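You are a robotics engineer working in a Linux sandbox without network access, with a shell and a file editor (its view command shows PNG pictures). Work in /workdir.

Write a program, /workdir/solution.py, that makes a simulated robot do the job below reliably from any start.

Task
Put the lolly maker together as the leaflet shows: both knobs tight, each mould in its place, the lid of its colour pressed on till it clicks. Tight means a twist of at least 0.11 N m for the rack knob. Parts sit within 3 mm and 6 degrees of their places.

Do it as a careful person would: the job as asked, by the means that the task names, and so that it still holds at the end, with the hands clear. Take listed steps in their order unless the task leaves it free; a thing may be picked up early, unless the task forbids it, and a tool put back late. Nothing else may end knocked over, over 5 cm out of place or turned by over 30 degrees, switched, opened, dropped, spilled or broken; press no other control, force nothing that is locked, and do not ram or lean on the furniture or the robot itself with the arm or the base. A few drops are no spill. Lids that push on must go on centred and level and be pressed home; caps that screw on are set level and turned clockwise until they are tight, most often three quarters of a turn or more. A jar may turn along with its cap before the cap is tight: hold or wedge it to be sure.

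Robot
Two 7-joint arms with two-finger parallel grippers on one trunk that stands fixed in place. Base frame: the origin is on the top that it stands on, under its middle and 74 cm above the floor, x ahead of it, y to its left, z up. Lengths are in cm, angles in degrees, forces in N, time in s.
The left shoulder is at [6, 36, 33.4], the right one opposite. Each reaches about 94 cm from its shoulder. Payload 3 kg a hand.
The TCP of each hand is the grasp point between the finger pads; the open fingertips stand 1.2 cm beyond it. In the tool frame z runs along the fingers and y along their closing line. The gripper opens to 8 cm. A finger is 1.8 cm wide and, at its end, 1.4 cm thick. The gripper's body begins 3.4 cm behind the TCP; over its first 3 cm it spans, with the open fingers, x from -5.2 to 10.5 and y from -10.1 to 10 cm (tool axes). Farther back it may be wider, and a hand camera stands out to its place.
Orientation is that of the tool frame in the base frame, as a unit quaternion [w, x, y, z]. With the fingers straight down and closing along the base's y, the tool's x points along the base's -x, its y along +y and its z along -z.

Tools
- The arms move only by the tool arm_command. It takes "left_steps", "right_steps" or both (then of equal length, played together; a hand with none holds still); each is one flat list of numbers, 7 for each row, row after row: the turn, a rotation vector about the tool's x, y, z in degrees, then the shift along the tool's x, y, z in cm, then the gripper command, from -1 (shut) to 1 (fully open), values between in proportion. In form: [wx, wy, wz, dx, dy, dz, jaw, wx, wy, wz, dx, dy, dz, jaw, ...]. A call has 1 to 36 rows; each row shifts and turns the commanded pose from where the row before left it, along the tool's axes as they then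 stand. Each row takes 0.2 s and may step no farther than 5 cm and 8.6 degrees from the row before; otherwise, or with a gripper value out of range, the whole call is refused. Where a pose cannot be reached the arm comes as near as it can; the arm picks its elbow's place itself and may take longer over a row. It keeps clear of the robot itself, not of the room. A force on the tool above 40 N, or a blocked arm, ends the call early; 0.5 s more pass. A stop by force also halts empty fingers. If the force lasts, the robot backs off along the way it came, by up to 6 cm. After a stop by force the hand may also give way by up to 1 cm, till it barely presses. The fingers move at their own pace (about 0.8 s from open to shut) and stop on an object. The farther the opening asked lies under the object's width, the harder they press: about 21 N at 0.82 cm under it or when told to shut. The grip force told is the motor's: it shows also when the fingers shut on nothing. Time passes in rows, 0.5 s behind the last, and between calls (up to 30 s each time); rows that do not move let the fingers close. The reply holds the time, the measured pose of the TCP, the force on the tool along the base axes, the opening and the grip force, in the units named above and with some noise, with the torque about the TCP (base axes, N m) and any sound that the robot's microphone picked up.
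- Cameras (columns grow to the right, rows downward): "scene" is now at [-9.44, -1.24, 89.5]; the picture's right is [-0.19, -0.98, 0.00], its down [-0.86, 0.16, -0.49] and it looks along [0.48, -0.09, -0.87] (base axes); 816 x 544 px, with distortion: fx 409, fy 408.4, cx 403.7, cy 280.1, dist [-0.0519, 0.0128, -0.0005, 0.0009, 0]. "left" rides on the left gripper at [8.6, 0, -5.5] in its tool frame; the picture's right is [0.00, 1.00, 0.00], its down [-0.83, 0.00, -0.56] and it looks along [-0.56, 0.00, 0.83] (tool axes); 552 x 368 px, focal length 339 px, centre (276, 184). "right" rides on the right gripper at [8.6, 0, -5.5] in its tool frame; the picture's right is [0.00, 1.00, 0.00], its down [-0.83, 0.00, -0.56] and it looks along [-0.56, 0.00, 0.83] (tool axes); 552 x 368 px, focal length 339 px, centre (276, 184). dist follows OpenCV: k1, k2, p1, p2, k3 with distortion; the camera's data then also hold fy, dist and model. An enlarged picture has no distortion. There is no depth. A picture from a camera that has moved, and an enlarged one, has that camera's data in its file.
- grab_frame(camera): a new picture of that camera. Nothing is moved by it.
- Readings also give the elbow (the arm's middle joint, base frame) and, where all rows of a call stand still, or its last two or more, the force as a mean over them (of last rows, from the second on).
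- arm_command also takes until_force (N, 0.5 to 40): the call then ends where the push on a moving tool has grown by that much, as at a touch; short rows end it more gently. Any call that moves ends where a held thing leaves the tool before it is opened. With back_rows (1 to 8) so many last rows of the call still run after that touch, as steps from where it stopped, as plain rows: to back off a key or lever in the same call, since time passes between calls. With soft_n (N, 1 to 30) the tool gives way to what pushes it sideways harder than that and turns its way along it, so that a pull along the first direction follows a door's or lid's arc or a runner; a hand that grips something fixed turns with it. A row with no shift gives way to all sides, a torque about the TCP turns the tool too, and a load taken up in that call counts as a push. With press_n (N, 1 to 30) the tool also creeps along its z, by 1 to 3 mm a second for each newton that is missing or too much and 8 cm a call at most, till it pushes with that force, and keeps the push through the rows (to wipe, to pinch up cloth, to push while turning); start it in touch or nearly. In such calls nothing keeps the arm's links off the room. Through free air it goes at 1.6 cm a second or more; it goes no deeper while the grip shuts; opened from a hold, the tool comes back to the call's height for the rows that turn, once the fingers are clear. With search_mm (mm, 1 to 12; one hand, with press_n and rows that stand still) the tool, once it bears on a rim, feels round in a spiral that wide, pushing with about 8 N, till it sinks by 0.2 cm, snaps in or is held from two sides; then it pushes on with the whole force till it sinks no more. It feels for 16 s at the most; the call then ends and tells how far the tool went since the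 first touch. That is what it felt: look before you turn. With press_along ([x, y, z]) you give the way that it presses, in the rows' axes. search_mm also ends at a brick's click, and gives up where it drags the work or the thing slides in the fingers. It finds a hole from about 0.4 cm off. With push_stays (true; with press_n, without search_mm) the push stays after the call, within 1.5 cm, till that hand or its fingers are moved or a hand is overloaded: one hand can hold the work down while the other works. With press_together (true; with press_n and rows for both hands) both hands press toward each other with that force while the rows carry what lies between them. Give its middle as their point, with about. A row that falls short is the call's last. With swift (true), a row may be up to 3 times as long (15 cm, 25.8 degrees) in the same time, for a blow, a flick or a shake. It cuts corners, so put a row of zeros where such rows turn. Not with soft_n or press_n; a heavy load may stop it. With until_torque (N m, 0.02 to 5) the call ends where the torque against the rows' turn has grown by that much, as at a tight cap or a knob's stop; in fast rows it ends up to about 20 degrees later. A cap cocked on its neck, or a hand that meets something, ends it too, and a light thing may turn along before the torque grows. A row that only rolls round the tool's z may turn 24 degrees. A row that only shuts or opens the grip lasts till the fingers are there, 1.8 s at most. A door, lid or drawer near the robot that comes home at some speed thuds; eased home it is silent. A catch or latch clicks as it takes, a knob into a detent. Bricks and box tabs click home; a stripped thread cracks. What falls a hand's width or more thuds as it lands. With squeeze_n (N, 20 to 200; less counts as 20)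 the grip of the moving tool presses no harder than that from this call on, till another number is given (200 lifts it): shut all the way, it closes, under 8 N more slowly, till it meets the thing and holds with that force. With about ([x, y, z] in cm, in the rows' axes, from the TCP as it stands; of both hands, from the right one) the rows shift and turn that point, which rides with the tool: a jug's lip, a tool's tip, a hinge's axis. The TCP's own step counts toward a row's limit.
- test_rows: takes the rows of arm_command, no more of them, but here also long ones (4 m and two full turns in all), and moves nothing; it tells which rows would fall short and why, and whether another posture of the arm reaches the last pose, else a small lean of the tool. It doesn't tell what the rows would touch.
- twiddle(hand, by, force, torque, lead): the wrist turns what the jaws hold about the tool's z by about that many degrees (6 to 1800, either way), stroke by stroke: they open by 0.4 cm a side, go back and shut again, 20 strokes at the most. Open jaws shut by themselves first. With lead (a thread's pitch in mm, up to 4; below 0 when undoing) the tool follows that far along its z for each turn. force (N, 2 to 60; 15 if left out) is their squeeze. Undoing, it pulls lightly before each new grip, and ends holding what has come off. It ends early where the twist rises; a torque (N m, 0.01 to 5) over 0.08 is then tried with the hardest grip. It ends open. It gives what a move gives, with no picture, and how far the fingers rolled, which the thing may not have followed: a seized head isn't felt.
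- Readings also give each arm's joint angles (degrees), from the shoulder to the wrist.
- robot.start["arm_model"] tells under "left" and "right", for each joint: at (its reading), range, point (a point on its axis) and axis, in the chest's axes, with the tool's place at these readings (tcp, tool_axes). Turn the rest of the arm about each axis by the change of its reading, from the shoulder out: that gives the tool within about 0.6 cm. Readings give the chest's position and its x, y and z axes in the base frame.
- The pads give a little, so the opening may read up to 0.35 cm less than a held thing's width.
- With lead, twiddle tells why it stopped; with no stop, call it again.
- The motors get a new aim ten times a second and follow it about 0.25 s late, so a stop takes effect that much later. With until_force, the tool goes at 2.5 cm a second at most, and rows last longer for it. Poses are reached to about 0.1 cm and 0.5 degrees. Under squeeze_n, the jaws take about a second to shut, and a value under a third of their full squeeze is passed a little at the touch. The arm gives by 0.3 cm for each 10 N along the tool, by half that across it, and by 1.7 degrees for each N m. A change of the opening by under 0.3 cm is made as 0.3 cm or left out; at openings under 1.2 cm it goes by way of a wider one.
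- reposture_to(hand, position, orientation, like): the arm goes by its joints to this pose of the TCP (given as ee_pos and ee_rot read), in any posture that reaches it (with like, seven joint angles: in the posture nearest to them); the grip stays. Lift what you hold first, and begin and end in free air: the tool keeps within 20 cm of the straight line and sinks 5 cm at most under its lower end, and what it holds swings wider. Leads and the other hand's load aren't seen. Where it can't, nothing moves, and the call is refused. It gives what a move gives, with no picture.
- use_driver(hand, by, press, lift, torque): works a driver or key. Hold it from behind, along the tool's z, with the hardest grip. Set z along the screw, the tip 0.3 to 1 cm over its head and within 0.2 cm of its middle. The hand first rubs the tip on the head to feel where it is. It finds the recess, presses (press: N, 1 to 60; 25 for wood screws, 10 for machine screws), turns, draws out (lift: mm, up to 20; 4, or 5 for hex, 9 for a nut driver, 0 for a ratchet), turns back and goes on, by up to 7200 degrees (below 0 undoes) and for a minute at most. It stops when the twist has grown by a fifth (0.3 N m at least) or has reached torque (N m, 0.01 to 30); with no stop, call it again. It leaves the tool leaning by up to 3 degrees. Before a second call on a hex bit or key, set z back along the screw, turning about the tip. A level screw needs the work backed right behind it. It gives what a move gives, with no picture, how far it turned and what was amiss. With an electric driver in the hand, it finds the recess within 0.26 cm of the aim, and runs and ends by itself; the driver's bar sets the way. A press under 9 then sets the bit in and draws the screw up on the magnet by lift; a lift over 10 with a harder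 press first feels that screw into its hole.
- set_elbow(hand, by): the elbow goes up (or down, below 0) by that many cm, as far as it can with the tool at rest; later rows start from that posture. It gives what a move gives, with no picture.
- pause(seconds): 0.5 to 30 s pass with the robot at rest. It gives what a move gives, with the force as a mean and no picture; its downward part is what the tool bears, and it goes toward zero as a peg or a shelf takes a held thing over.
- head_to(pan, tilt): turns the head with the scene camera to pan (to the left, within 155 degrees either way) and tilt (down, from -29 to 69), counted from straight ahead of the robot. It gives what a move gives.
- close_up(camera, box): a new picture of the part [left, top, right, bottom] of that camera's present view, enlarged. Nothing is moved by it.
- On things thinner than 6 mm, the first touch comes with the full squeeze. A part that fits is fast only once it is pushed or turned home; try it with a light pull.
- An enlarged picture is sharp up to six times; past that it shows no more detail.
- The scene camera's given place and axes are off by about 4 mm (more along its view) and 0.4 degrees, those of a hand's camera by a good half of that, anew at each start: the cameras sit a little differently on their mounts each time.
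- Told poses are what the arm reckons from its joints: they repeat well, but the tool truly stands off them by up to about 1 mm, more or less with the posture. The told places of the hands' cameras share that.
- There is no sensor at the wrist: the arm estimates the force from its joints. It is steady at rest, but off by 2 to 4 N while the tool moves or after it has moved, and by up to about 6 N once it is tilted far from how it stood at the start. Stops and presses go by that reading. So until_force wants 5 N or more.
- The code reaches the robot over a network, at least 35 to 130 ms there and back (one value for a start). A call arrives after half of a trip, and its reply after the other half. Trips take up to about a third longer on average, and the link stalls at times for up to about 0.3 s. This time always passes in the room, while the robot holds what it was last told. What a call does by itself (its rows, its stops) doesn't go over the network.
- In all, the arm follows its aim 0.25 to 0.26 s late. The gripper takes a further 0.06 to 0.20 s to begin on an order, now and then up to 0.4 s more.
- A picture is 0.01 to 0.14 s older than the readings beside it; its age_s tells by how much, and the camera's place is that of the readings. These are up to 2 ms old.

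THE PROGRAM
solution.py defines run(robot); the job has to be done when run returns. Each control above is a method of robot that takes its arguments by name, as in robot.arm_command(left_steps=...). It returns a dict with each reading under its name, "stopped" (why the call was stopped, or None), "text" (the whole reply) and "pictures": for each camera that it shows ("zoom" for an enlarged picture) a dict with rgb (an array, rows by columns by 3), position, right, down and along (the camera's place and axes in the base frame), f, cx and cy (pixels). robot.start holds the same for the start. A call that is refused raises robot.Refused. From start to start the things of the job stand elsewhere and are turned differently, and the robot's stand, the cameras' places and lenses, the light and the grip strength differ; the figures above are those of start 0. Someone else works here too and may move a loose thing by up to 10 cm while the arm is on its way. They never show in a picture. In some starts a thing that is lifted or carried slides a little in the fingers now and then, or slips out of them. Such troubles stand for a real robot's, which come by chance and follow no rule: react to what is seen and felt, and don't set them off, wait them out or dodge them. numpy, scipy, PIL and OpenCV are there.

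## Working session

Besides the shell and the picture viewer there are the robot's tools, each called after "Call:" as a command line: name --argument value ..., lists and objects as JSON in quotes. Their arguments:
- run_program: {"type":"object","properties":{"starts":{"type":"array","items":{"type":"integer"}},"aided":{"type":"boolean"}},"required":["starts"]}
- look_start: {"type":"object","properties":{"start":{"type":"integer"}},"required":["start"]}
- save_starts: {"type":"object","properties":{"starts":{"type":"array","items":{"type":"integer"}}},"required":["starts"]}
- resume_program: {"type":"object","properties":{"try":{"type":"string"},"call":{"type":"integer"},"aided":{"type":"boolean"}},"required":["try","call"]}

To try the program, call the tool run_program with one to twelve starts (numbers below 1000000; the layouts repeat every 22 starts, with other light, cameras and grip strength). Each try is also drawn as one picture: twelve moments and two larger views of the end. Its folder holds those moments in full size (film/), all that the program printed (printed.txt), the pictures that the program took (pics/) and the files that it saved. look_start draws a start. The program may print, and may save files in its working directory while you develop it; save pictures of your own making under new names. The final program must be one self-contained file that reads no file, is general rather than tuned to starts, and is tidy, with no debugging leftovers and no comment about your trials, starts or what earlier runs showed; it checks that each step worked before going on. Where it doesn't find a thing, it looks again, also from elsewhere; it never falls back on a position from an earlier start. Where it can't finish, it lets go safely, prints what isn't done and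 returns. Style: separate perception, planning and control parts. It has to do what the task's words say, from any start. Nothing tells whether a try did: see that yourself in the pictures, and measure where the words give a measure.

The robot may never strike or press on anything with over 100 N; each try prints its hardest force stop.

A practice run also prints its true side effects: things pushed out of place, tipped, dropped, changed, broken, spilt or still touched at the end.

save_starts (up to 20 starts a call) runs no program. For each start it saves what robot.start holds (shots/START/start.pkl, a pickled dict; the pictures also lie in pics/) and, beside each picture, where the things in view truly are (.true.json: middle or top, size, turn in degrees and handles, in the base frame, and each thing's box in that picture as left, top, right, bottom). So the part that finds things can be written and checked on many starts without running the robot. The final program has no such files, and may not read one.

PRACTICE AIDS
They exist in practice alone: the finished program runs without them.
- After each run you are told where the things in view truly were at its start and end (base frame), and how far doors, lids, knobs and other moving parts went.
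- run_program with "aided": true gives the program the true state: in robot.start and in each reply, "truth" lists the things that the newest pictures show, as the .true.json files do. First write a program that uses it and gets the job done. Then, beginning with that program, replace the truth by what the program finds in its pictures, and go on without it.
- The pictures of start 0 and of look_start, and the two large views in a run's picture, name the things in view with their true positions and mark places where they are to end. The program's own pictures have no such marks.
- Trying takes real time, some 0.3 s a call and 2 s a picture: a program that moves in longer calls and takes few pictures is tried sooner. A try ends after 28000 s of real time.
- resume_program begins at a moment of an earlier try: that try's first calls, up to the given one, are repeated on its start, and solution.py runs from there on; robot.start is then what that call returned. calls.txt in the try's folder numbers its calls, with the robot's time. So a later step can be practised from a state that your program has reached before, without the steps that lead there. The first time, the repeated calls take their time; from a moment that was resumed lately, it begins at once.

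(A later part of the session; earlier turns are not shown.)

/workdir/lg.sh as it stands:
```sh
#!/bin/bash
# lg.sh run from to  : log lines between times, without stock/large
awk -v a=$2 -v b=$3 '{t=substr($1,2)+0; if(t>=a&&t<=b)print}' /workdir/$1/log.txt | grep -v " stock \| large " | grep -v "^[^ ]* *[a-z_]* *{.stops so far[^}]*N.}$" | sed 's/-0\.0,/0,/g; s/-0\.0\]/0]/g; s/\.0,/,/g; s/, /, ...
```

View /workdir/a.png

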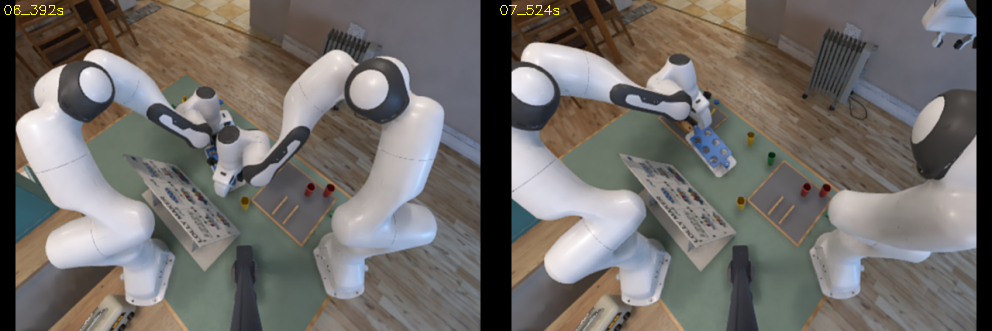

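```bash
cd /workdir; for r in runs/030_start101 runs/030_start103 runs/030_start105 runs/030_start121; do echo == $r; grep KNOB $r/log.txt | sed 's/ q \[.*//' | sed -E 's/([0-9]\.[0-9]{2})[0-9]+/\1/g' | cut -c1-150; done
```

```text
== runs/030_start101
[315] KNOB start T=0.22 rolled None tq 0.22 handyaw -61.08 gap 2.58 grip 32.5 knob [(41.0, 6.1)] stand [59.0]
[356] KNOB tw  rolled 600.0 tq 0.13 handyaw -121.85 gap 4.09 grip 0.0 knob [(162.0, 6.0)] stand [59.0]
[400] KNOB tw  rolled 600.0 tq 0.02 handyaw -121.08 gap 4.15 grip 0.1 knob [(-79.0, 5.8)] stand [59.0]
[444] KNOB tw  rolled 600.0 tq 0.12 handyaw -121.43 gap 3.97 grip 0.1 knob [(36.0, 5.6)] stand [59.0]
[477] KNOB tw the twist at rolled 366.0 tq 0.07 handyaw 145.45 gap 4.06 grip 0.1 knob [(33.0, 5.6)] stand [59.0]
[489] KNOB gripped rolled None tq 0.15 handyaw -61.18 gap 2.61 grip 33.3 knob [(32.0, 5.6)] stand [58.0]
[490] KNOB own 8 rolled None tq 0.33 handyaw -68.65 gap 2.55 grip 33.3 knob [(32.0, 5.6)] stand [58.0]
[492] KNOB own 8 rolled None tq 0.08 handyaw -76.92 gap 2.46 grip 33.0 knob [(32.0, 5.6)] stand [59.0]
[493] KNOB own 8 rolled None tq 0.11 handyaw -84.49 gap 2.44 grip 33.1 knob [(28.0, 5.6)] stand [59.0]
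[495] KNOB own 24 rolled None tq 0.65 handyaw -108.23 gap 2.44 grip 33.1 knob [(7.0, 5.6)] stand [58.0]
[496] KNOB own 24 rolled None tq 0.3 handyaw -132.87 gap 2.61 grip 33.2 knob [(3.0, 5.6)] stand [59.0]
[498] KNOB own 24 rolled None tq 0.46 handyaw -156.46 gap 2.44 grip 32.5 knob [(3.0, 5.6)] stand [58.0]
[518] KNOB tw120 the twist at rolled 20.0 tq 0.08 handyaw -86.03 gap 3.97 grip 0.1 knob [(-18.0, 5.6)] stand [58.0]
[592] KNOB start T=0.14 rolled None tq 0.08 handyaw 118.41 gap 2.55 grip 32.9 knob [(-138.0, 6.1)] stand [59.0]
[632] KNOB tw  rolled 600.0 tq -0.01 handyaw 57.49 gap 4.06 grip 0.0 knob [(-17.0, 6.0)] stand [58.0]
[678] KNOB tw  rolled 600.0 tq -0.04 handyaw 58.41 gap 4.15 grip 0.1 knob [(103.0, 5.8)] stand [59.0]
[722] KNOB tw  rolled 600.0 tq 0.05 handyaw 58.15 gap 3.97 grip 0.0 knob [(-145.0, 5.6)] stand [59.0]
[763] KNOB tw the twist at rolled 375.0 tq 0.01 handyaw 103.97 gap 4.06 grip 0.1 knob [(-145.0, 5.5)] stand [59.0]
[768] KNOB gripped rolled None tq 0.05 handyaw 118.5 gap 2.58 grip 32.8 knob [(-145.0, 5.5)] stand [59.0]
[770] KNOB own 8 rolled None tq 0.11 handyaw 110.78 gap 2.58 grip 32.7 knob [(-152.0, 5.5)] stand [59.0]
[771] KNOB own 8 rolled None tq 0.11 handyaw 102.34 gap 2.58 grip 33.4 knob [(-160.0, 5.5)] stand [59.0]
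[772] KNOB own 8 rolled None tq -0.07 handyaw 94.46 gap 2.49 grip 32.5 knob [(-160.0, 5.5)] stand [59.0]
[774] KNOB own 24 rolled None tq 0.14 handyaw 70.46 gap 2.44 grip 32.7 knob [(-178.0, 5.5)] stand [58.0]
[776] KNOB own 24 rolled None tq 0.19 handyaw 46.67 gap 2.44 grip 32.7 knob [(159.0, 5.5)] stand [58.0]
[777] KNOB own 24 rolled None tq 0.18 handyaw 22.84 gap 2.44 grip 33.1 knob [(137.0, 5.5)] stand [58.0]
[795] KNOB tw120 the twist at rolled 2.0 tq -0.04 handyaw 113.26 gap 3.97 grip 0.1 knob [(136.0, 5.5)] stand [58.0]
== runs/030_start103
[311] KNOB start T=0.22 rolled None tq -0.08 handyaw -69.64 gap 2.61 grip 21.1 knob [(-33.0, 6.1)] stand [50.0]
[351] KNOB tw  rolled 600.0 tq 0.01 handyaw -130.46 gap 4.1 grip 0.0 knob [(85.0, 6.0)] stand [50.0]
[394] KNOB tw  rolled 600.0 tq -0.06 handyaw -130.1 gap 3.86 grip 0.1 knob [(-153.0, 5.8)] stand [50.0]
[437] KNOB tw  rolled 600.0 tq 0.09 handyaw -129.43 gap 4.11 grip 0.0 knob [(-32.0, 5.6)] stand [50.0]
[468] KNOB tw the twist at rolled 333.0 tq -0.07 handyaw 161.94 gap 4.06 grip 0.1 knob [(-41.0, 5.6)] stand [50.0]
[477] KNOB gripped rolled None tq 0.01 handyaw -70.05 gap 2.52 grip 20.7 knob [(-41.0, 5.6)] stand [50.0]
[478] KNOB own 8 rolled None tq 0.06 handyaw -77.66 gap 2.56 grip 20.8 knob [(-46.0, 5.6)] stand [50.0]
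[480] KNOB own 8 rolled None tq 0.33 handyaw -85.7 gap 2.63 grip 21.0 knob [(-46.0, 5.6)] stand [50.0]
[481] KNOB own 8 rolled None tq 0.03 handyaw -93.97 gap 2.63 grip 20.7 knob [(-47.0, 5.6)] stand [50.0]
[483] KNOB own 24 rolled None tq 0.27 handyaw -117.58 gap 2.46 grip 20.9 knob [(-49.0, 5.6)] stand [50.0]
[484] KNOB own 24 rolled None tq 0.04 handyaw -141.93 gap 2.61 grip 21.3 knob [(-58.0, 5.6)] stand [50.0]
[486] KNOB own 24 rolled None tq -0.16 handyaw -165.99 gap 2.5 grip 21.2 knob [(-58.0, 5.6)] stand [50.0]
[500] KNOB tw120 the force on rolled 11.0 tq 0.0 handyaw -81.24 gap 2.46 grip 21.0 knob [(-58.0, 5.6)] stand [50.0]
[646] KNOB start T=0.14 rolled None tq 0.13 handyaw 49.54 gap 2.54 grip 21.0 knob [] stand [50.0]
[664] KNOB tw it turns too rolled 12.0 tq 0.09 handyaw 27.77 gap 3.93 grip 0.0 knob [] stand [49.0]
[668] KNOB gripped rolled None tq 0.28 handyaw 49.54 gap 2.54 grip 21.0 knob [] stand [50.0]
[670] KNOB own 8 rolled None tq 0.61 handyaw 42.09 gap 2.59 grip 20.8 knob [] stand [49.0]
[671] KNOB own 8 rolled None tq 0.51 handyaw 33.97 gap 2.79 grip 20.3 knob [] stand [50.0]
[672] KNOB own 8 rolled None tq 0.64 handyaw 26.49 gap 2.94 grip 20.9 knob [] stand [50.0]
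[674] KNOB own 24 rolled None tq 0.2 handyaw 1.6 gap 2.02 grip 21.0 knob [] stand [53.0]
[676] KNOB own 24 rolled None tq 0.16 handyaw -18.76 gap 0.0 grip 16.0 knob [] stand [55.0]
[677] KNOB own 24 rolled None tq 0.04 handyaw -42.71 gap 0.0 grip 15.3 knob [] stand [55.0]
[693] KNOB tw120  rolled 120.0 tq 0.14 handyaw -70.78 gap 1.23 grip 0.0 knob [] stand [50.0]
== runs/030_start105
[312] KNOB start T=0.22 rolled None tq 0.11 handyaw -73.9 gap 2.63 grip 26.5 knob [(-22.0, 6.1)] stand [46.0]
[353] KNOB tw  rolled 600.0 tq 0.1 handyaw -134.36 gap 4.11 grip 0.2 knob [(100.0, 6.0)] stand [46.0]
[399] KNOB tw  rolled 600.0 tq 0.05 handyaw -134.35 gap 4.13 grip 0.1 knob [(-142.0, 5.8)] stand [45.0]
[444] KNOB tw  rolled 600.0 tq -0.08 handyaw -134.46 gap 3.85 grip 0.0 knob [(-22.0, 5.6)] stand [45.0]
[486] KNOB tw the twist at rolled 381.0 tq -0.01 handyaw -98.51 gap 4.08 grip 0.1 knob [(-32.0, 5.6)] stand [46.0]
[490] KNOB gripped rolled None tq -0.08 handyaw -73.9 gap 2.63 grip 26.1 knob [(-32.0, 5.6)] stand [45.0]
[491] KNOB own 8 rolled None tq 0.1 handyaw -81.89 gap 2.6 grip 26.1 knob [(-32.0, 5.6)] stand [45.0]
[492] KNOB own 8 rolled None tq 0.27 handyaw -90.16 gap 2.55 grip 26.0 knob [(-32.0, 5.6)] stand [45.0]
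[493] KNOB own 8 rolled None tq -0.12 handyaw -98.19 gap 2.44 grip 26.4 knob [(-32.0, 5.6)] stand [46.0]
[495] KNOB own 24 rolled None tq 0.09 handyaw -121.59 gap 2.55 grip 26.0 knob [(-45.0, 5.6)] stand [45.0]
[496] KNOB own 24 rolled None tq -0.17 handyaw -146.17 gap 2.57 grip 25.9 knob [(-46.0, 5.6)] stand [45.0]
[498] KNOB own 24 rolled None tq 0.38 handyaw -169.67 gap 2.55 grip 25.7 knob [(-46.0, 5.6)] stand [45.0]
[507] KNOB tw120 the force on rolled 0.0 tq 0.09 handyaw -73.17 gap 2.47 grip 16.9 knob [(-49.0, 5.7)] stand [45.0]
== runs/030_start121
[338] KNOB start T=0.22 rolled None tq 0.05 handyaw -96.89 gap 2.63 grip 24.9 knob [(-141.0, 6.1)] stand [23.0]
[379] KNOB tw  rolled 600.0 tq 0.06 handyaw -157.51 gap 4.16 grip 0.1 knob [(-23.0, 6.0)] stand [23.0]
[424] KNOB tw  rolled 600.0 tq 0.01 handyaw -156.93 gap 3.98 grip 0.0 knob [(92.0, 5.8)] stand [23.0]
[469] KNOB tw  rolled 600.0 tq 0.0 handyaw -157.27 gap 4.11 grip 0.1 knob [(-148.0, 5.6)] stand [23.0]
[512] KNOB tw the twist at rolled 375.0 tq 0.04 handyaw -123.54 gap 4.06 grip 0.0 knob [(-146.0, 5.6)] stand [22.0]
[516] KNOB gripped rolled None tq -0.06 handyaw -96.81 gap 2.6 grip 24.9 knob [(-146.0, 5.6)] stand [22.0]
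[517] KNOB own 8 rolled None tq 0.09 handyaw -104.38 gap 2.63 grip 24.7 knob [(-153.0, 5.6)] stand [22.0]
[518] KNOB own 8 rolled None tq -0.01 handyaw -112.43 gap 2.6 grip 24.9 knob [(-153.0, 5.6)] stand [22.0]
[520] KNOB own 8 rolled None tq 0.17 handyaw -120.57 gap 2.55 grip 25.1 knob [(-153.0, 5.6)] stand [22.0]
[521] KNOB own 24 rolled None tq 0.21 handyaw -144.0 gap 2.44 grip 25.0 knob [(-165.0, 5.6)] stand [22.0]
[523] KNOB own 24 rolled None tq 0.14 handyaw -168.29 gap 2.6 grip 25.5 knob [(-174.0, 5.6)] stand [23.0]
[525] KNOB own 24 rolled None tq -0.25 handyaw 167.03 gap 2.47 grip 25.4 knob [(-174.0, 5.6)] stand [23.0]
[542] KNOB tw120 the twist at rolled 11.0 tq -0.01 handyaw -108.14 gap 4.06 grip 0.1 knob [(-174.0, 5.6)] stand [22.0]
[620] KNOB start T=0.14 rolled None tq 0.0 handyaw 82.21 gap 2.65 grip 25.3 knob [(-144.0, 6.1)] stand [22.0]
[661] KNOB tw  rolled 600.0 tq 0.0 handyaw 21.32 gap 4.16 grip 0.1 knob [(-25.0, 6.0)] stand [22.0]
[705] KNOB tw  rolled 600.0 tq 0.01 handyaw 22.26 gap 3.98 grip 0.0 knob [(90.0, 5.8)] stand [22.0]
[750] KNOB tw  rolled 600.0 tq -0.04 handyaw 22.26 gap 4.11 grip 0.1 knob [(-149.0, 5.6)] stand [22.0]
[790] KNOB tw the twist at rolled 344.0 tq -0.06 handyaw 76.93 gap 4.06 grip 0.0 knob [(-171.0, 5.5)] stand [22.0]
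[795] KNOB gripped rolled None tq -0.09 handyaw 82.14 gap 2.52 grip 24.5 knob [(-171.0, 5.5)] stand [22.0]
[796] KNOB own 8 rolled None tq 0.18 handyaw 74.64 gap 2.44 grip 24.9 knob [(-173.0, 5.5)] stand [22.0]
[797] KNOB own 8 rolled None tq 0.04 handyaw 66.59 gap 2.44 grip 25.2 knob [(179.0, 5.5)] stand [22.0]
[798] KNOB own 8 rolled None tq 0.19 handyaw 58.82 gap 2.44 grip 25.1 knob [(171.0, 5.5)] stand [22.0]
[800] KNOB own 24 rolled None tq 0.15 handyaw 34.44 gap 2.44 grip 25.1 knob [(148.0, 5.5)] stand [22.0]
[802] KNOB own 24 rolled None tq 0.41 handyaw 11.02 gap 2.44 grip 25.1 knob [(125.0, 5.5)] stand [22.0]
[804] KNOB own 24 rolled None tq 0.04 handyaw -13.33 gap 2.63 grip 24.6 knob [(120.0, 5.5)] stand [22.0]
[823] KNOB tw120 the twist at rolled 30.0 tq 0.05 handyaw 50.57 gap 4.08 grip 0.1 knob [(120.0, 5.5)] stand [22.0]
```

```bash
cd /workdir; for s in 107 114 117 123 124; do echo == $s; grep "rolled\|closed\|left the tool\|limit" runs/034_start$s/log.txt | awk '/closed/{printf "\n%s closed %s: ",$1,$5; next} /rolled/{gsub(/[\[\],]/,""); printf "%s/%s ",$3,$13; next} {printf " <<%s>>",$0}' | cut -c1-200 | head -42 | tail -36; done
```

```text
== 107

[201] closed 2.67: 
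[243] closed 2.46: 
[280] closed 2.54: 
[290] closed 2.58: 
[294] closed 2.62: 2.62/0.11 2.62/0.09 2.62/0.05 2.62/-0.11 2.62/0.04 
[308] closed 2.62: 2.62/0.03 2.65/-0.05 2.62/-0.04 2.62/-0.09 2.62/-0.26 
[321] closed 2.6: 2.6/0.0 2.6/-0.05 2.6/0.01 2.6/0.05 2.6/-0.08 
[332] closed 2.46: 2.46/0.01 2.46/-0.07 2.46/-0.01 2.46/0.01 2.46/0.0 
[344] closed 2.58: 2.58/0.05 2.58/-0.02 2.58/-0.04 2.58/0.05 2.58/-0.01 
[355] closed 2.62: 2.62/0.02 2.62/0.0 2.62/0.0 2.62/-0.03 2.62/0.01 
[367] closed 2.56: 2.56/-0.16 2.56/0.01 2.54/0.06 2.54/0.1 2.54/0.01 
[378] closed 2.44: 2.44/0.06 2.44/-0.09 2.44/0.12 2.48/0.34 2.6/0.29 
[390] closed 2.48: 2.6/0.19 
[417] closed 1.47: 
[474] closed 2.6: 
[550] closed 2.54: 
[563] closed 0.48: 
== 114
[363] closed 2.5: 2.5/0.1 2.5/0.05 2.49/0.01 2.49/-0.11 2.49/0.15 
[375] closed 2.47: 2.45/-0.04 2.45/-0.02 2.45/0.09 2.45/0.09 2.45/-0.01 
[386] closed 2.57: 2.57/0.19 2.57/0.09 2.56/-0.05 2.56/-0.03 2.56/0.04 
[400] closed 2.61: 2.61/0.18 2.61/-0.06 2.61/0.03 2.61/0.15 2.61/-0.04 
[412] closed 2.56: 2.56/0.01 2.56/0.24 2.56/0.0 2.56/0.01 2.56/0.03 
[424] closed 2.45: 2.45/0.16 2.44/-0.02 2.44/0.01 2.44/0.09 2.44/0.04 
[436] closed 2.52: 2.52/0.09 2.52/0.01 2.52/0.11 2.43/0.31 2.6/0.48 
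[448] closed 2.55: 2.6/0.46 2.56/0.31 2.44/0.06 2.51/0.67 2.59/0.47 
[481] closed 2.54: 
[524] closed 2.54: 
[534] closed 2.44: 
[538] closed 2.5: 2.5/0.02 2.5/0.08 2.5/0.02 2.5/-0.01 2.5/-0.17 
[550] closed 2.57: 2.57/0.04 2.57/0.12 2.56/0.06 2.56/-0.05 2.56/0.04 
[564] closed 2.45: 2.45/0.03 2.45/0.02 2.45/0.08 2.45/0.03 2.45/0.05 
[578] closed 2.54: 2.54/-0.04 2.54/0.1 2.54/-0.04 2.54/-0.14 2.54/0.01 
[590] closed 2.59: 2.59/0.0 2.59/-0.08 2.59/0.03 2.59/-0.01 2.59/-0.03 
[602] closed 2.6: 2.6/0.03 2.6/0.03 2.6/0.01 2.6/0.01 2.6/0.01 
[614] closed 2.51: 2.51/-0.01 2.51/-0.05 2.51/0.07 2.51/0.14 2.5/-0.26 
[627] closed 2.44: 2.44/0.13 2.44/-0.01 2.44/0.01 2.43/0.12 2.43/0.29 
[639] closed 2.52: 2.44/0.57 2.51/0.24 2.43/0.2 2.53/0.36 2.59/0.5 
[650] closed 2.53: 2.44/0.07 2.57/0.52 
[679] closed 3.43: 
[716] closed 3.48: 
[811] closed 3.52: 
[866] closed 3.56: 
[923] closed 3.47: 
[962] closed 3.39: 
[1002] closed 1.48: 
[1049] closed 1.42: 
[1092] closed 1.48: 
[1134] closed 1.03: 
[1159] closed 1.48: 
[1218] closed 0.4: 
[1241] closed 1.48: 
[1300] closed 0.4: 
[1324] closed 1.47: 
== 117
[364] closed 2.58: 2.58/-0.16 2.58/-0.09 2.58/-0.11 2.58/-0.06 2.58/0.01 
[375] closed 2.62: 2.62/-0.12 2.62/-0.13 2.62/-0.02 2.62/-0.07 2.62/-0.17 
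[387] closed 2.58: 2.58/-0.15 2.58/-0.09 2.58/0.04 2.58/-0.09 2.58/-0.05 
[398] closed 2.46: 2.44/-0.03 2.44/-0.05 2.44/-0.08 2.44/-0.05 2.44/-0.13 
[410] closed 2.5: 2.5/-0.13 2.44/-0.14 2.44/-0.12 2.44/-0.1 2.44/-0.08 
[421] closed 2.54: 2.54/-0.06 2.54/0.01 2.54/-0.05 2.54/-0.05 2.54/-0.02 
[433] closed 2.6: 2.6/0.03 2.6/-0.09 2.6/-0.13 2.56/0.09 2.56/0.22 
[444] closed 2.44: 2.56/0.23 2.62/0.11 2.54/0.12 2.44/0.21 2.52/0.49 
[456] closed 2.44: 2.52/0.61 2.6/0.25 
[488] closed 2.58: 
[531] closed 2.54: 
[541] closed 2.58: 
[546] closed 2.48: 2.46/-0.07 2.46/-0.08 2.46/0.07 2.46/0.04 2.46/-0.09 
[559] closed 2.54: 2.54/0.12 2.54/-0.12 2.54/0.13 2.54/-0.01 2.54/-0.13 
[572] closed 2.46: 2.46/0.08 2.46/-0.04 2.46/-0.09 2.46/-0.1 2.46/-0.13 
[583] closed 2.54: 2.54/-0.06 2.54/-0.04 2.54/0.01 2.54/-0.03 2.54/-0.07 
[599] closed 2.62: 2.62/-0.02 2.6/0.02 2.6/-0.1 2.6/-0.17 2.6/-0.05 
[612] closed 2.6: 2.6/-0.05 2.6/0.03 2.6/-0.18 2.6/-0.16 2.6/0.12 
[623] closed 2.5: 2.5/0.08 2.5/-0.01 2.48/-0.02 2.48/-0.24 2.48/-0.03 
[636] closed 2.46: 2.44/-0.15 2.44/0.03 2.44/0.0 2.44/0.25 2.44/0.18 
[648] closed 2.52: 2.44/0.61 2.44/0.29 2.54/0.5 2.6/0.42 2.54/-0.14 
[660] closed 2.6: 2.54/0.12 2.44/-0.07 2.54/0.29 
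[694] closed 3.53: 
[732] closed 3.44: 
[778] closed 3.38: 
[818] closed 3.55: 
[865] closed 3.42: 
[935] closed 2.83: 
[959] closed 3.53: 
[1003] closed 1.47: 
[1048] closed 1.47: 
[1091] closed 1.47: 
[1133] closed 1.47: 
[1178] closed 0.4: 
[1199] closed 1.47: 
[1256] closed 0.4: 
== 123

[291] closed 2.66: 
[331] closed 2.44: 
[371] closed 2.52: 
[381] closed 2.55: 
[385] closed 2.55: 2.55/0.04 2.52/-0.06 2.52/-0.04 2.52/-0.04 2.52/-0.01 
[397] closed 2.44: 2.44/-0.02 2.44/-0.03 2.44/-0.03 2.44/0.09 2.44/-0.03 
[408] closed 2.52: 2.52/0.02 2.52/-0.07 2.52/0.01 2.52/-0.09 2.52/-0.09 
[420] closed 2.58: 2.58/-0.02 2.58/-0.1 2.58/0.12 2.58/-0.12 2.58/-0.04 
[435] closed 2.58: 2.58/0.0 2.58/-0.06 2.58/-0.02 2.58/-0.15 2.58/-0.05 
[448] closed 2.49: 2.49/-0.08 2.46/0.09 2.46/-0.15 2.44/-0.03 2.44/-0.09 
[463] closed 2.49: 2.46/0.03 2.44/-0.02 2.44/-0.07 2.44/-0.02 2.44/0.13 
[474] closed 2.55: 2.55/0.07 2.55/0.15 2.55/-0.1 2.44/-0.02 2.52/0.71 
[486] closed 2.44: 2.52/0.57 2.58/0.59 2.44/0.44  <<[491]     arm_command STOP stopped in row 3 (right hand): the held thing left the tool >>0.0/-0.06  <<[496]     arm_command STOP stopped in row 2 (l
[500] closed 0.0:  <<[510]     reposture_to STOP stopped (left hand): the force on the tool passed its limit at 48 N (the readings are from after the stop) >>
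[786] closed 2.55: 
== 124
[374] closed 2.62: 2.62/-0.04 2.62/-0.1 2.62/0.02 2.62/-0.12 2.62/-0.05 
[384] closed 2.56: 2.56/-0.11 2.56/-0.09 2.56/0.09 2.56/-0.19 2.54/-0.03 
[396] closed 2.46: 2.46/-0.02 2.46/-0.16 2.46/-0.06 2.46/0.03 2.46/0.01 
[407] closed 2.56: 2.56/0.03 2.56/0.04 2.56/0.01 2.56/0.0 2.56/-0.05 
[418] closed 2.6: 2.6/0.07 2.6/0.09 2.6/-0.05 2.6/-0.13 2.6/0.02 
[429] closed 2.56: 2.56/0.08 2.56/0.17 2.56/0.0 2.56/-0.01 2.56/-0.09 
[441] closed 2.44: 2.44/0.0 2.44/0.05 2.44/-0.11 2.46/0.39 2.52/0.18 
[454] closed 2.44: 2.52/0.36 2.6/0.32 2.14/0.24  <<[460]     arm_command STOP stopped in row 3 (right hand): the held thing left the tool >>0.0/-0.03 
[466] closed 0.0: 
[532] closed 2.54: 
[544] closed 2.56: 
[548] closed 2.6: 2.48/0.04 2.44/0.47 2.54/0.09 2.6/0.18 2.6/-0.03 
[560] closed 2.56: 2.46/-0.09 2.52/0.2 2.6/0.37 
[588] closed 2.46: 
[626] closed 2.54: 
[639] closed 2.62: 
[644] closed 2.46: 2.46/-0.1 2.46/0.05 2.46/-0.1 2.46/-0.13 2.46/-0.07 
[654] closed 2.46: 2.46/-0.07 2.46/-0.15 2.46/-0.11 2.46/-0.15 2.46/-0.03 
[665] closed 2.56: 2.56/-0.06 2.56/-0.09 2.56/-0.12 2.54/-0.15 2.54/-0.06 
[677] closed 2.62: 2.62/-0.06 2.62/0.01 2.62/-0.15 2.62/-0.09 2.62/0.02 
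[688] closed 2.58: 2.58/0.06 2.58/-0.13 2.58/-0.06 2.58/-0.1 2.58/0.03 
[701] closed 2.44: 2.44/-0.06 2.44/-0.08 2.44/-0.07 2.44/-0.05 2.44/0.03 
[714] closed 2.54: 2.54/-0.13 2.54/-0.16 2.54/-0.18 2.52/0.06 2.52/-0.13 
[725] closed 2.6: 2.6/-0.01 2.6/-0.12 2.6/-0.13 2.58/-0.06 2.44/0.08 
[737] closed 2.52: 2.52/0.35 2.58/0.15 2.5/0.03  <<[742]     arm_command STOP stopped in row 3 (left hand): the held thing left the tool >>0.0/-0.08  <<[745]     arm_command STOP stopped in row 10 (ri
[748] closed 0.0: 
[970] closed 2.54: 
[979] closed 2.56: 
[983] closed 2.56: 2.44/0.21 2.6/0.05 1.99/0.1  <<[987]     arm_command STOP stopped in row 3 (left hand): the held thing left the tool >>0.0/-0.1 
[993] closed 0.0: 
[1063] closed 2.65: 
[1074] closed 2.44: 
[1080] closed 2.56: 2.6/0.03 2.56/-0.09 2.48/-0.09 2.48/0.46 2.56/0.32 
[1094] closed 2.6: 2.56/0.08 2.44/-0.03 2.52/0.46 2.6/0.15 2.6/0.21 
[1108] closed 2.6: 2.58/0.21 2.48/-0.09 2.48/0.18 2.58/0.42 
[1142] closed 3.57: 
```

```bash
cd /workdir; cat src/40_scout.py src/15_world.py
```

```text
# ======================================================================
# The job: looking round
# ======================================================================

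class Scout:
    """Moves the cameras about and keeps the world up to date."""

    def __init__(self, eyes, motion):
        self.eyes, self.motion, self.arms, self.world = eyes, motion, motion.arms, motion.world
        self.plan = None

    def look_from(self, hand, poses, costs, at=None, width=None):
        """A view from the easiest of the tool poses, as a list that is empty if none can be reached."""
        self.motion.park(other_hand(hand))
        for _, q in self.motion.choices(hand, poses, costs)[:8:3]:
            try:
                self.motion.go(hand, q)
            except Trouble as trouble:
                print(f"Looking from elsewhere: {trouble}.")
                continue
            self.arms.rest(hand)
            return [self.eyes.look(hand, at, width)]
        return []

    def handiest(self, point, distance):
        def cost(hand):
            choices = self.motion.choices(hand, *viewpoints(point, distance, [], solids_of(self.world.standing)))
            return (choices[0][0] if choices else 99) + 200 * (hand in self.world.held)
        return min(HANDS, key=cost)

    def look_round(self, point, distance, count, earlier=(), hand=None):
        """Views of a point from different sides."""
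        hand, views = hand or self.handiest(point, distance), []
        for _ in range(count):
            views += self.look_from(hand, *viewpoints(point, distance, [*earlier, *views], solids_of(self.world.standing)))
        return views

    def look_over(self, spots, distance, count, earlier=()):
        spots = [spot + 2.5 * Z for spot in spots]
        order = sorted(((self.handiest(spot, distance), spot) for spot in spots), key=lambda entry: (entry[0], entry[1][1]))
        return [view for hand, spot in order
                for view in self.look_round(spot, distance, count, views_of(spot, earlier), hand)]

    def overview(self):
        for hand in HANDS:
            self.motion.park(hand)
        return self.eyes.look("scene")

    def get_bearings(self):
        """Finds the table, the leaflet and the stand, calibrates the cameras and reads the leaflet."""
        world = self.world
        _TAG[0] = "wide"  #DEV
        views = [self.overview()]
        world.table = Table(views[0])
        guess = find_large("leaflet", views, world.table)
        if guess:
            views += self.look_round((guess.thing.pose @ LEAFLET_FACE)((0, LEAFLET_SIZE[1] / 2, 0)), 50, 2)
        for spacing in (None, 30):
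            if spacing:
                views += self.look_over(world.table.grid(spacing, 8), 52, 1)
            leaflet = find_large("leaflet", views, world.table)
            stand = leaflet and find_large("stand", views, world.table, [leaflet.thing])
            if stand and stand.good and leaflet.support > 0.35:
                break
        if not stand:
            raise Trouble("the leaflet or the stand is not to be found")
        log("leaflet", leaflet.thing.pose.p, leaflet.thing.pose.yaw, leaflet.support, "stand", stand.thing.pose.p, stand.thing.pose.yaw, stand.support)  #DEV
        world.leaflet, world.stand, world.ceiling = leaflet.thing, stand.thing, CLUTTER_TOP
        world.backdrop = world.table.beyond(world.leaflet.pose.R[:, 1])
        _TAG[0] = "cal"  #DEV
        views = self.calibrate("left") + self.calibrate("right")
        self.calibrate_scene()
        _TAG[0] = "leaflet"  #DEV
        self.find_front(views)
        self.read_leaflet()

    def calibrate(self, hand):
        """Learns how a hand's camera sits on its mount, from views of the stand on several sides."""
        world, camera = self.world, self.eyes.cameras[hand]
        for _ in range(3):
            middle, yaw = world.stand.pose.p, world.stand.pose.yaw
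            views = []
            for heading, elevation, distance, aside in ((45, 56, 28, 9), (45, 56, 28, -9), (110, 50, 28, 0),
                                                        (200, 80, 36, 0), (290, 54, 27, 0)):
                poses = [viewing(middle + aside * direction(yaw + 135), yaw + heading + more, elevation, distance + farther)
                         for more in (0, -20, 20) for farther in (0, 4, 8)]
                views += self.look_from(hand, poses, np.arange(len(poses)) * 0.7, middle, 36)
            found = fit(world.stand, views, (3, 3, 0.05, 0.05, 0.05, 40), (1.2, 0.8, 0.5, 0.3, 0.2, 0.12, 0.1), learn=camera)
            log("calibrated", hand, len(views), found.thing.pose.p, found.thing.pose.yaw, found.support, camera.mount.p, rotvec(camera.mount.R))  #DEV
            if found.support > 0.8 and len(views) > 3:
                self.put_stand(found.thing.pose)
                camera.slack = 0.07
                return views
            camera.mount = Pose()
            self.find_stand([self.overview()])
        return views

    def calibrate_scene(self):
        self.overview()
        view, stand = self.eyes.look("scene", self.world.stand.centre, 40), self.world.stand
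        found = fit(stand, [view], (0.03,) * 6, (2.6, 1.8, 1.2, 0.8, 0.5, 0.3, 0.2), learn=view.camera)
        log("scene", view.camera.mount.p, rotvec(view.camera.mount.R), found.support)  #DEV
        if found.good:
            view.camera.slack = 0.25
        else:
            view.camera.mount = Pose()

    def put_stand(self, pose):
        """Notes where the stand is; its front is taken to face much as before."""
        before = self.world.stand.pose.yaw
        self.world.stand = self.world.stand.at(flat_pose(*pose.p[:2], 0, before + (pose.yaw - before + 90) % 180 - 90))

    def fit_stand(self, views):
        world = self.world
        held = [world.in_hand(hand, self.arms.pose(hand)) for hand in world.held]
        found = fit(world.stand, views, (0.6, 0.6, 0.02, 0.01, 0.01, 3), around=world.loose + held, attached=world.mounted)
        log("  stand", found.thing.pose.p - world.stand.pose.p, found.thing.pose.yaw - world.stand.pose.yaw, "sup", found.support, found.seen)  #DEV
        return found

    def check_stand(self, view):
        """Corrects the stand's place from a hand's view; if that is blocked, the scene camera tells if it has moved."""
        stand, found = self.world.stand, self.fit_stand([view])
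        if found.seen > 0.1:
            moved = found.support < min(0.1 + found.seen, 0.4)
            if not moved:
                self.put_stand(found.thing.pose)
        else:
            found = self.fit_stand([self.eyes.look("scene", stand.centre, 40)])
            moved = found.seen > 0.2 and (found.support < 0.3 or norm(found.thing.centre - stand.centre) > 0.6)
        if moved:
            raise Trouble("the stand is not where it was")

    def find_stand(self, views):
        """Finds the stand, wherever it has got to."""
        world, has_rack = self.world, any(thing.kind == "rack" for thing in self.world.mounted)
        found = self.fit_stand(views_of(world.stand.centre, views))
        if found.support < 0.5:
            found = find_large("rack" if has_rack else "stand", views, world.table, [world.leaflet], (POST_TOP * has_rack,))
        if found:
            self.put_stand(found.thing.pose)

    def find_front(self, views):
        """Turns the stand's frame so that its front, the side with the blue stripe, faces along -y."""
        world = self.world
        side = stripe_side(world.stand, views)
        for hand, heading in itertools.product(HANDS, (90, 270)):
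            if side:
                break
            middle, yaw = world.stand.pose.p, world.stand.pose.yaw
            views += self.look_from(hand, [viewing(middle, yaw + heading, 38, d) for d in (28, 34, 40)], (0, 1, 2), middle, 28)
            side = stripe_side(world.stand, views)
        if not side:
            side = -np.sign(world.leaflet.pose.R[:, 1] @ world.stand.pose.R[:, 1])
            print("The stand's stripe does not show; its front is taken to face the way the leaflet does.")
        if side > 0:
            world.stand = world.stand.at(world.stand.pose @ flat_pose(0, 0, 0, 180))

    def read_leaflet(self):
        world = self.world
        left, right, bottom, top = PLAN_PANEL
        for hand, distance in itertools.product(HANDS[::-1], (36, 46)):
            panel = (world.leaflet.pose @ LEAFLET_FACE)(((left + right) / 2, (bottom + top) / 2, 0))
            ways = [(aside, elevation) for aside in (0, -25, 25) for elevation in (45, 55, 65)]
            poses = [viewing(panel, world.leaflet.pose.yaw + 90 + aside, elevation, distance) for aside, elevation in ways]
            for view in self.look_from(hand, poses, np.arange(len(ways)) * 0.2):
                found = fit(world.leaflet, [view], (1, 1, 0.02, 0.01, 0.01, 2), (1.2, 0.8, 0.5, 0.3))
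                self.plan = read_plan(self.eyes.look(hand, panel, 24), found.thing)
                log("plan", self.plan, found.support, found.thing.pose.p, found.thing.pose.yaw)  #DEV
                if self.plan:
                    return
        raise Trouble("the leaflet cannot be read")

    def missing(self):
        """How many of the job's things are not accounted for."""
        wanted = {("rack", None): 1, ("knob", None): len(STUDS)}
        wanted.update({(kind, colour): self.plan.count(colour) for kind in ("mould", "lid") for colour in COLOURS})
        return sum(max(number - self.world.count(*key), 0) for key, number in wanted.items())

    def survey(self, doubtful=(), thorough=False):
        """Looks at the doubtful places and wherever something new shows; if thorough, all over the table too."""
        world = self.world
        _TAG[0] = "survey"  #DEV
        views = [view for point in doubtful for view in self.look_round(point, 24, 2)]
        wide = self.overview()
        places = coloured_places(wide, world.table, world.others())
        extent = np.vstack([places, world.stand.centre, *(thing.centre for thing in world.loose)])
        scene = self.eyes.look("scene", (extent.min(0) + extent.max(0)) / 2, 1.1 * norm(np.ptp(extent, axis=0)) + 20)
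        views = [scene] + views + self.look_over(spots_covering(places, 12), 32, 2, views)
        self.take_stock(views)
        for sweep in (False, True, False)[:3 if thorough else 1]:
            if self.missing():
                if sweep:
                    spots = spots_covering(unseen_places(views, world.table, world.standing), 13)
                else:
                    spots = spots_covering(np.vstack([coloured_places(view, world.table, world.others()) for view in views]), 9)[:4]
                log("missing", self.missing(), "sweep", sweep, np.array(spots))  #DEV
                views += self.look_over(spots, 38 if sweep else 26, 1 if sweep else 2, views)
                self.take_stock(views)

    def take_stock(self, views):
        """Renews the world from views of the table."""
        world = self.world
        self.find_stand(views)
        self.find_fixtures(views)
        world.mounted = [thing for thing in world.mounted if not is_gone(world.on_stand(thing), views)]
        racks = [thing for thing in world.loose if thing.kind == "rack"]
        remembered, world.loose = [thing for thing in world.loose if thing not in racks], []
        if not world.count("rack"):
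            found = find_large("rack", views, world.table, [world.leaflet], (0.0, 1.8, POST_TOP))
            world.loose = [refine(found.thing, views_of(found.thing.centre, views), (), (1, 1, 1, 5, 5, 5)).thing] if found else racks
        world.loose += find_parts(views, world.table, world.others(), remembered)
        for t in world.fixtures + world.loose: log("  stock", t, t.centre, "tilt", t.pose.tilt, "head", heading_of(t.pose.axis) if t.pose.tilt > 10 else t.pose.yaw)  #DEV
        log("mounted", len(world.mounted), "loose", len(world.loose))  #DEV

    def find_fixtures(self, views):
        """Finds the lids' holders on their tray, and the other tray; those that the views show badly stay as they were."""
        world, fixtures = self.world, []
        for k, kind in enumerate(("holders", "tray")):
            found = find_large(kind, views, world.table, [world.leaflet, *fixtures])
            before = world.fixtures[2 * k:2 * k + 1]
            if found and not (before and (not found.good or norm(found.thing.centre - before[0].centre) < 1.5)):
                before = [found.thing]
            fixtures += [piece for thing in before for piece in (thing, *(other.at(thing.pose) for other in ATTACHED.get(kind, ())))]
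        world.fixtures = fixtures

    def confirm(self, thing, hand, strict):
        """Looks at a loose thing from the hand that is about to take it, and returns it as it is now known."""
        world = self.world
        _TAG[0] = "confirm"  #DEV
        view = self.eyes.look(hand, thing.centre, 34 if thing.kind == "rack" else 18)
        around = world.others(thing)
        alone = fit(thing, [view], (0.5, 0.5, 0.5, 5, 5, 5), around=around)
        shift = norm(np.cross(alone.thing.centre - thing.centre, unit(thing.centre - view.pose.p)))
        log("  confirm", thing, thing.centre, "shift", shift, "sup", alone.support, alone.seen, "share", explained(thing, [view], [evidence(view, thing.colour)])[1])  #DEV
        if is_gone(alone.thing, [view]) or (strict and alone.seen > 0.25 and (shift > 0.6 or alone.support < 0.45)):
            raise Trouble(f"the {thing} is not where it was")
        found = refine(thing, [view, *thing.views[:3]], around, (0.5, 0.5, 0.5, 8, 8, 8))
        log("     joint", found.thing.centre, "tilt", found.thing.pose.tilt, "sup", found.support)  #DEV
        if found.support < 0.3:
            return thing
        world.loose[world.loose.index(thing)] = found.thing
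        return found.thing

    def check_held(self, hand, views):
        """Corrects how the thing lies in the hand."""
        world, tool = self.world, self.arms.pose(hand)
        thing = world.in_hand(hand, tool)
        found = find_held(thing, tool, views, world.others())
        log("  held", tool.local(found.thing.centre) - tool.local(thing.centre), rotvec(tool.R.T @ found.thing.pose.R @ thing.pose.R.T @ tool.R), "sup", found.support, found.seen, "gap", self.arms.gap(hand))  #DEV
        if found.support > 0.4:
            world.held[hand] = thing.at(tool.inverse() @ found.thing.pose)

    def check_seated(self, thing, hand):
        """Looks at a thing of the stand from a hand above it, and returns how high over its place it is."""
        world = self.world
        _TAG[0] = "seated"  #DEV
        view = self.eyes.look(hand)
        self.check_stand(view)
        expected = world.on_stand(thing)
        around = world.loose + [world.stand] + [world.on_stand(other) for other in world.mounted if other is not thing]
        freedom = (0.3, 0.3, 1, 3, 3, 3) if thing.kind == "rack" else (0.06, 0.06, 1, 1, 1, 1)
        found = fit(expected, [view], freedom, around=around)
        log("  seated", thing, found.thing.centre - expected.centre, "tilt", found.thing.pose.tilt, "sup", found.support, found.seen)  #DEV
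        if is_gone(found.thing, [view]) or (found.seen > 0.2 and found.support < 0.3) or found.thing.pose.tilt > 3:
            raise Trouble(f"the {thing} does not sit in its place")
        return found.thing.centre[2] - expected.centre[2]

    def is_lifted(self, mould, hand):
        """Whether a mould has come up with the lid that the hand has lifted."""
        _TAG[0] = "lifted"  #DEV
        return not shows_mouth(self.world.on_stand(mould), self.world.in_hand(hand, self.arms.pose(hand)), self.eyes.look(hand))


class World:
    """What is known, at present, about the things on the table."""

    def __init__(self):
        self.table = self.stand = self.leaflet = None
        self.fixtures = []    # the trays and the holders
        self.loose = []       # the rack and the parts that wait their turn
        self.mounted = []     # what has been put on the stand, in the stand's frame
        self.held = {}        # what each hand holds, in its tool frame
        self.backdrop = []    # the solids that stand for what is behind the table
        self.ceiling = LEAFLET_FACE((0, LEAFLET_SIZE[1], 0))[2] + 0.8    # the arms travel above this height

    def on_stand(self, thing):
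        return thing.at(self.stand.pose @ thing.pose)

    @property
    def standing(self):
        """Everything but the loose and the held things."""
        return [thing for thing in (self.leaflet, self.stand) if thing] + self.fixtures + [*map(self.on_stand, self.mounted)]

    def others(self, thing=None):
        return [other for other in self.standing + self.loose if other is not thing]

    def in_hand(self, hand, tool):
        return self.held[hand].at(tool @ self.held[hand].pose)

    def is_on_stand(self, thing):
        return bool((np.abs(self.stand.pose.local(thing.centre))[:2] < SOLIDS["stand"][0].half[:2] + 1).all())

    def seated(self, kind, seat):
        return next((thing for thing in self.mounted if thing.kind == kind and norm(thing.pose.p - seat.p) < 2), None)

    def count(self, kind, colour=None):
        return sum(thing.kind == kind and colour in (None, thing.colour)
                   for thing in (*self.loose, *self.mounted, *self.held.values()))
```

```bash
cd /workdir; ./lg.sh runs/034_start108 449 560 150 | head -40; grep " large " runs/034_start108/log.txt | awk '{t=substr($1,2)+0; if(t>449&&t<530)print}' | sed -E 's/([0-9]\.[0-9]{2})[0-9]+/\1/g' | cut -c1-150; echo; ./lg.sh runs/034_start107 380 600 150
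```

```text
[449] STOP row 3 (right hand): the held thing left the tool 
[449] rolled 0.0 [-0.39,-0.73,-0.28] [-2.4,-2.3,0.9] [1.6,0.5,1.0] 0.06 [6,21,35,145,-35,22,-2.0]
[458] closed right gap 0.0 for 2.62 force [1.2,-1.5,-2.2]
[461] TROUBLE the right hand has missed the knob 
[494] stand [-0.02,-0.02,0] 3.18 sup 0.04 0.71
[494] mounted 1 loose 13
[494] missing 1 sweep False [[34.5,3,0.0]]
[508] stand [0.06,0.01,0.0] -0.04 sup 0.94 0.72
[508] mounted 1 loose 13
[508] STEP the left knob
[508] pick knob [90.48,18.61,0.75] tilt 0.0 left place -26 2.62 4.82 cost 7.82 [21.01,63.74,-15.14,56.97,10.73,35.25,9.62]
[525] confirm knob [90.48,18.61,0.75] shift 0.05 sup 1.0 0.97 share 0.82
[525] joint [90.46,18.6,0.75] tilt 0.0 sup 0.99
[532] advance left short [0.05,0.04,0.03] force [1.6,1.1,0.2]
[533] closed left gap 2.49 for 2.62 force [1.6,1,0.3]
[536] held [0.22,0,-0.32] [-0.02,18.01,0.01] sup 0.89 0.33 gap 2.49
[536] STEP the left knob
[536] place left [36.81,4.4,6.61] tilt 44.01 4.02 cost 1.57 [11.7,19.8,25.13,122.53,16.85,76.82,-152.56]
[547] stand [0.13,0.01,0] 0.18 sup 0.76 0.04
[547] stand [0.1,-0.05,0] -0.02 sup 0.96 0.69
[547] held [-0.06,0,-0.06] [0,0.88,0] sup 0.59 0.26 gap 2.44
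[555] advance left short [-0.02,0.01,-0.01] force [1.6,-0.5,0.4]
[555] stand [-0.04,-0.02,0] -0.16 sup 0.51 0.2
[555] held [0.07,0,0.07] [0,3.66,0] sup 0.62 0.25 gap 2.44
[494]   large rack [43.92, 12.68, 4.0] 48.0 0.75 -> [43.75, 12.5, 3.93] 48.67 0.94 0.88
[494]   large holders [71.42, 22.68, 0.0] 45.0 0.43 -> [71.42, 22.72, 0.01] 44.95 0.85 0.32
[494]   large holders [71.42, 22.68, 0.0] -135.0 0.31 -> [71.44, 22.7, 0.0] -135.03 0.73 0.33
[494]   large tray [24.42, -18.82, 0.0] 51.0 0.46 -> [24.46, -18.73, 0.0] 51.43 0.88 0.41
[508]   large holders [71.42, 22.68, 0.0] 45.0 0.43 -> [71.42, 22.72, 0.01] 44.95 0.85 0.32
[508]   large holders [71.42, 22.68, 0.0] -135.0 0.33 -> [71.44, 22.7, 0.0] -135.03 0.73 0.33
[508]   large tray [24.42, -18.82, 0.0] 51.0 0.47 -> [24.47, -18.73, 0.01] 51.43 0.87 0.42

[381] rolled 2.44 [0,-0.01,-0.07] [0.5,-0.6,1.9] [0,0.3,-0.2] -0.09 [-6,27,42,139,-43,27,-50.0]
[382] rolled 2.44 [-0.02,-0.02,-0.08] [1.6,-0.2,1.9] [0.4,0.2,0.1] 0.12 [4,23,34,140,-33,24,-1.0]
[383] rolled 2.48 [-0.05,0.08,-0.06] [1.1,1.5,0.8] [1.7,1.2,0.3] 0.34 [16,21,23,141,-22,21,47.0]
[384] rolled 2.6 [0.02,-0.01,-0.06] [-0.6,-0.8,2.1] [0.6,0.4,0.9] 0.29 [28,19,12,142,-12,20,95.0]
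[390] closed right gap 2.48 for 2.62 force [-0.5,1.6,1.0]
[391] rolled 2.6 [-0.05,0.04,-0.03] [0.5,1.8,1.0] [1.1,-1.7,0.8] 0.19 [-17,33,52,138,-53,32,-101.0]
[394] stand [0.05,0.03,0.0] 0.07 sup 0.95 0.34
[394] seated knob [0.01,-0.01,0.13] tilt 0.06 sup 1.0 0.56
[398] STEP the right knob
[398] pick yellow lid [76.49,27.49,5.45] tilt 0.0 left place 0 1.45 3.65 cost 4.01 [-18.08,46.34,31.95,86.21,-27.69,55.47,-87.85]
[413] confirm yellow lid [76.49,27.49,5.45] shift 0.02 sup 0.99 0.84 share 0.93
[413] joint [76.49,27.5,5.43] tilt 0.0 sup 0.97
[416] advance left short [-0.05,0.03,0.01] force [1.6,0.4,0.6]
[417] closed left gap 1.47 for 1.45 force [1.6,0.7,0.8]
[419] held [-0.03,-0.02,-0.08] [-0.29,-0.06,-16.41] sup 1.0 0.48 gap 1.47
[419] set down left [61.74,44.39,6.87]
[431] advance left short [-0.02,0.05,-0.01] force [1.5,0,1.4]
[456] stand [-0.01,-0.07,0.0] 0.04 sup 0.95 0.84
[456] mounted 2 loose 13
[456] STEP the right knob
[456] pick knob [83.07,23.31,1.64] tilt 59.87 left place 48 2.62 4.82 cost 8.04 [-7.65,50.67,21.33,77.11,-13.36,45.11,-27.14]
[469] confirm knob [83.07,23.31,1.64] shift 0.04 sup 0.94 1.0 share 0.82
[469] joint [83.06,23.32,1.65] tilt 59.8 sup 0.94
[473] advance left short [-0.02,0,0.01] force [-0.4,0.2,0.9]
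[474] closed left gap 2.6 for 2.62 force [-0.5,0,1.0]
[478] held [-0.01,0,-0.03] [0.01,-2.1,0.01] sup 0.59 0.69 gap 2.6
[478] STEP the right knob
[478] place left [57.43,10.26,6.7] tilt 50.1 4.02 cost 1.23 [5.87,46.21,16.4,80.9,14.12,97.21,30.65]
[483] stand [-0.1,0.11,-0.02] 0.01 sup 0.98 0.62
[483] held [0.01,0,0.0] [0,-0.19,0] sup 0.21 0.41 gap 2.6
[487] advance left short [0.02,-0.01,0.01] force [-1.9,1.4,2.3]
[487] stand [0.02,0,-0.02] -0.04 sup 0.9 0.44
[487] held [0,0,0.0] [0,0,0.0] sup 0.0 0.34 gap 2.6
[492] STOP row 3 (left hand): force 
[492] sunk [0.04,-0.06,1.83] force [-1.9,1.6,6.2]
[494] STOP row 3 (left hand): force 
[494] sunk [-0.07,0.09,1.81] force [-2.1,2.2,3.8]
[499] STOP row 3 (left hand): force 
[499] sunk [-0.02,-0.02,1.81] force [-1,2.2,3.0]
[500] STOP row 3 (left hand): force 
[500] sunk [-0.02,-0.03,1.81] force [-3.1,1.4,4.1]
[505] STOP row 4 (left hand): force 
[505] sunk [-0.05,-0.02,1.74] force [-1.2,0.6,2.7]
[506] STOP row 2 (left hand): force 
[506] sunk [0,-0.05,1.76] force [-2.1,1.7,2.5]
[512] STOP row 3 (left hand): force 
[512] sunk [0.04,0.03,1.76] force [-1.5,2.8,3.9]
[513] STOP row 3 (left hand): force 
[513] sunk [-0.01,-0.09,1.78] force [-1.4,2.1,3.5]
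[517] STOP row 4 (left hand): force 
[517] sunk [0,-0.08,1.75] force [-3,1.5,3.7]
[519] STOP row 3 (left hand): force 
[519] sunk [0,-0.09,1.74] force [-2.7,1.7,3.7]
[524] STOP row 3 (left hand): force 
[524] sunk [0.03,0,1.73] force [-1.3,0.8,5.6]
[525] STOP row 2 (left hand): force 
[525] sunk [0.04,-0.04,1.71] force [-0.5,2.2,4.5]
[528] STOP row 3 (left hand): force 
[528] sunk [0.05,-0.02,1.74] force [-1.3,2.2,3.5]
[529] STOP row 2 (left hand): force 
[529] sunk [-0.07,0.02,1.75] force [-1.3,1.9,4.1]
[532] stand [-0.01,-0.03,-0.02] 0.01 sup 0.97 0.69
[532] seated knob [-0.01,0.01,-0.89] tilt 0.03 sup 0.9 0.37
[532] STEP the right knob
[544] stand [0.05,-0.03,0.0] 0.0 sup 0.95 0.45
[548] advance right short [-0.04,-0.02,0.0] force [1.1,0.6,1.0]
[550] closed right gap 2.54 for 2.62 force [0.4,0.4,1.5]
[550] screw left [-9.89,25.62,36.87,121.63,-23.87,39.87,-34.71] [11.37,8.72,29.68,142.62,-8.62,30.07,5.86]
[555] stand [-0.12,0.12,0.0] 0.03 sup 0.9 0.54
[559] STOP row 10 (left hand): force 
[559] advance left short [-0.09,-0.06,-0.72] force [0.5,-0.8,0.4]
[562] advance left short [0.01,0.01,0.03] force [0.9,1.2,1.4]
[563] closed left gap 0.48 for 2.62 force [3,2.9,0.9]
[567] TROUBLE the left hand has missed the knob 
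[583] stand [-0.02,-0.03,-0.01] 0.16 sup 0.95 0.61
[583] mounted 2 loose 12
[583] missing 1 sweep False []
[583] stand [0,0,-0.01] 0.0 sup 0.95 0.61
[583] mounted 2 loose 12
[583] missing 1 sweep True [[42.72,45.35,0.0],[82.97,35.6,0.0],[52.97,65.85,0.0],[18.27,-36.04,0.0],[38.03,-19.96,0.0],[19.38,44.02,0.0],[23.49,6.51,0
```

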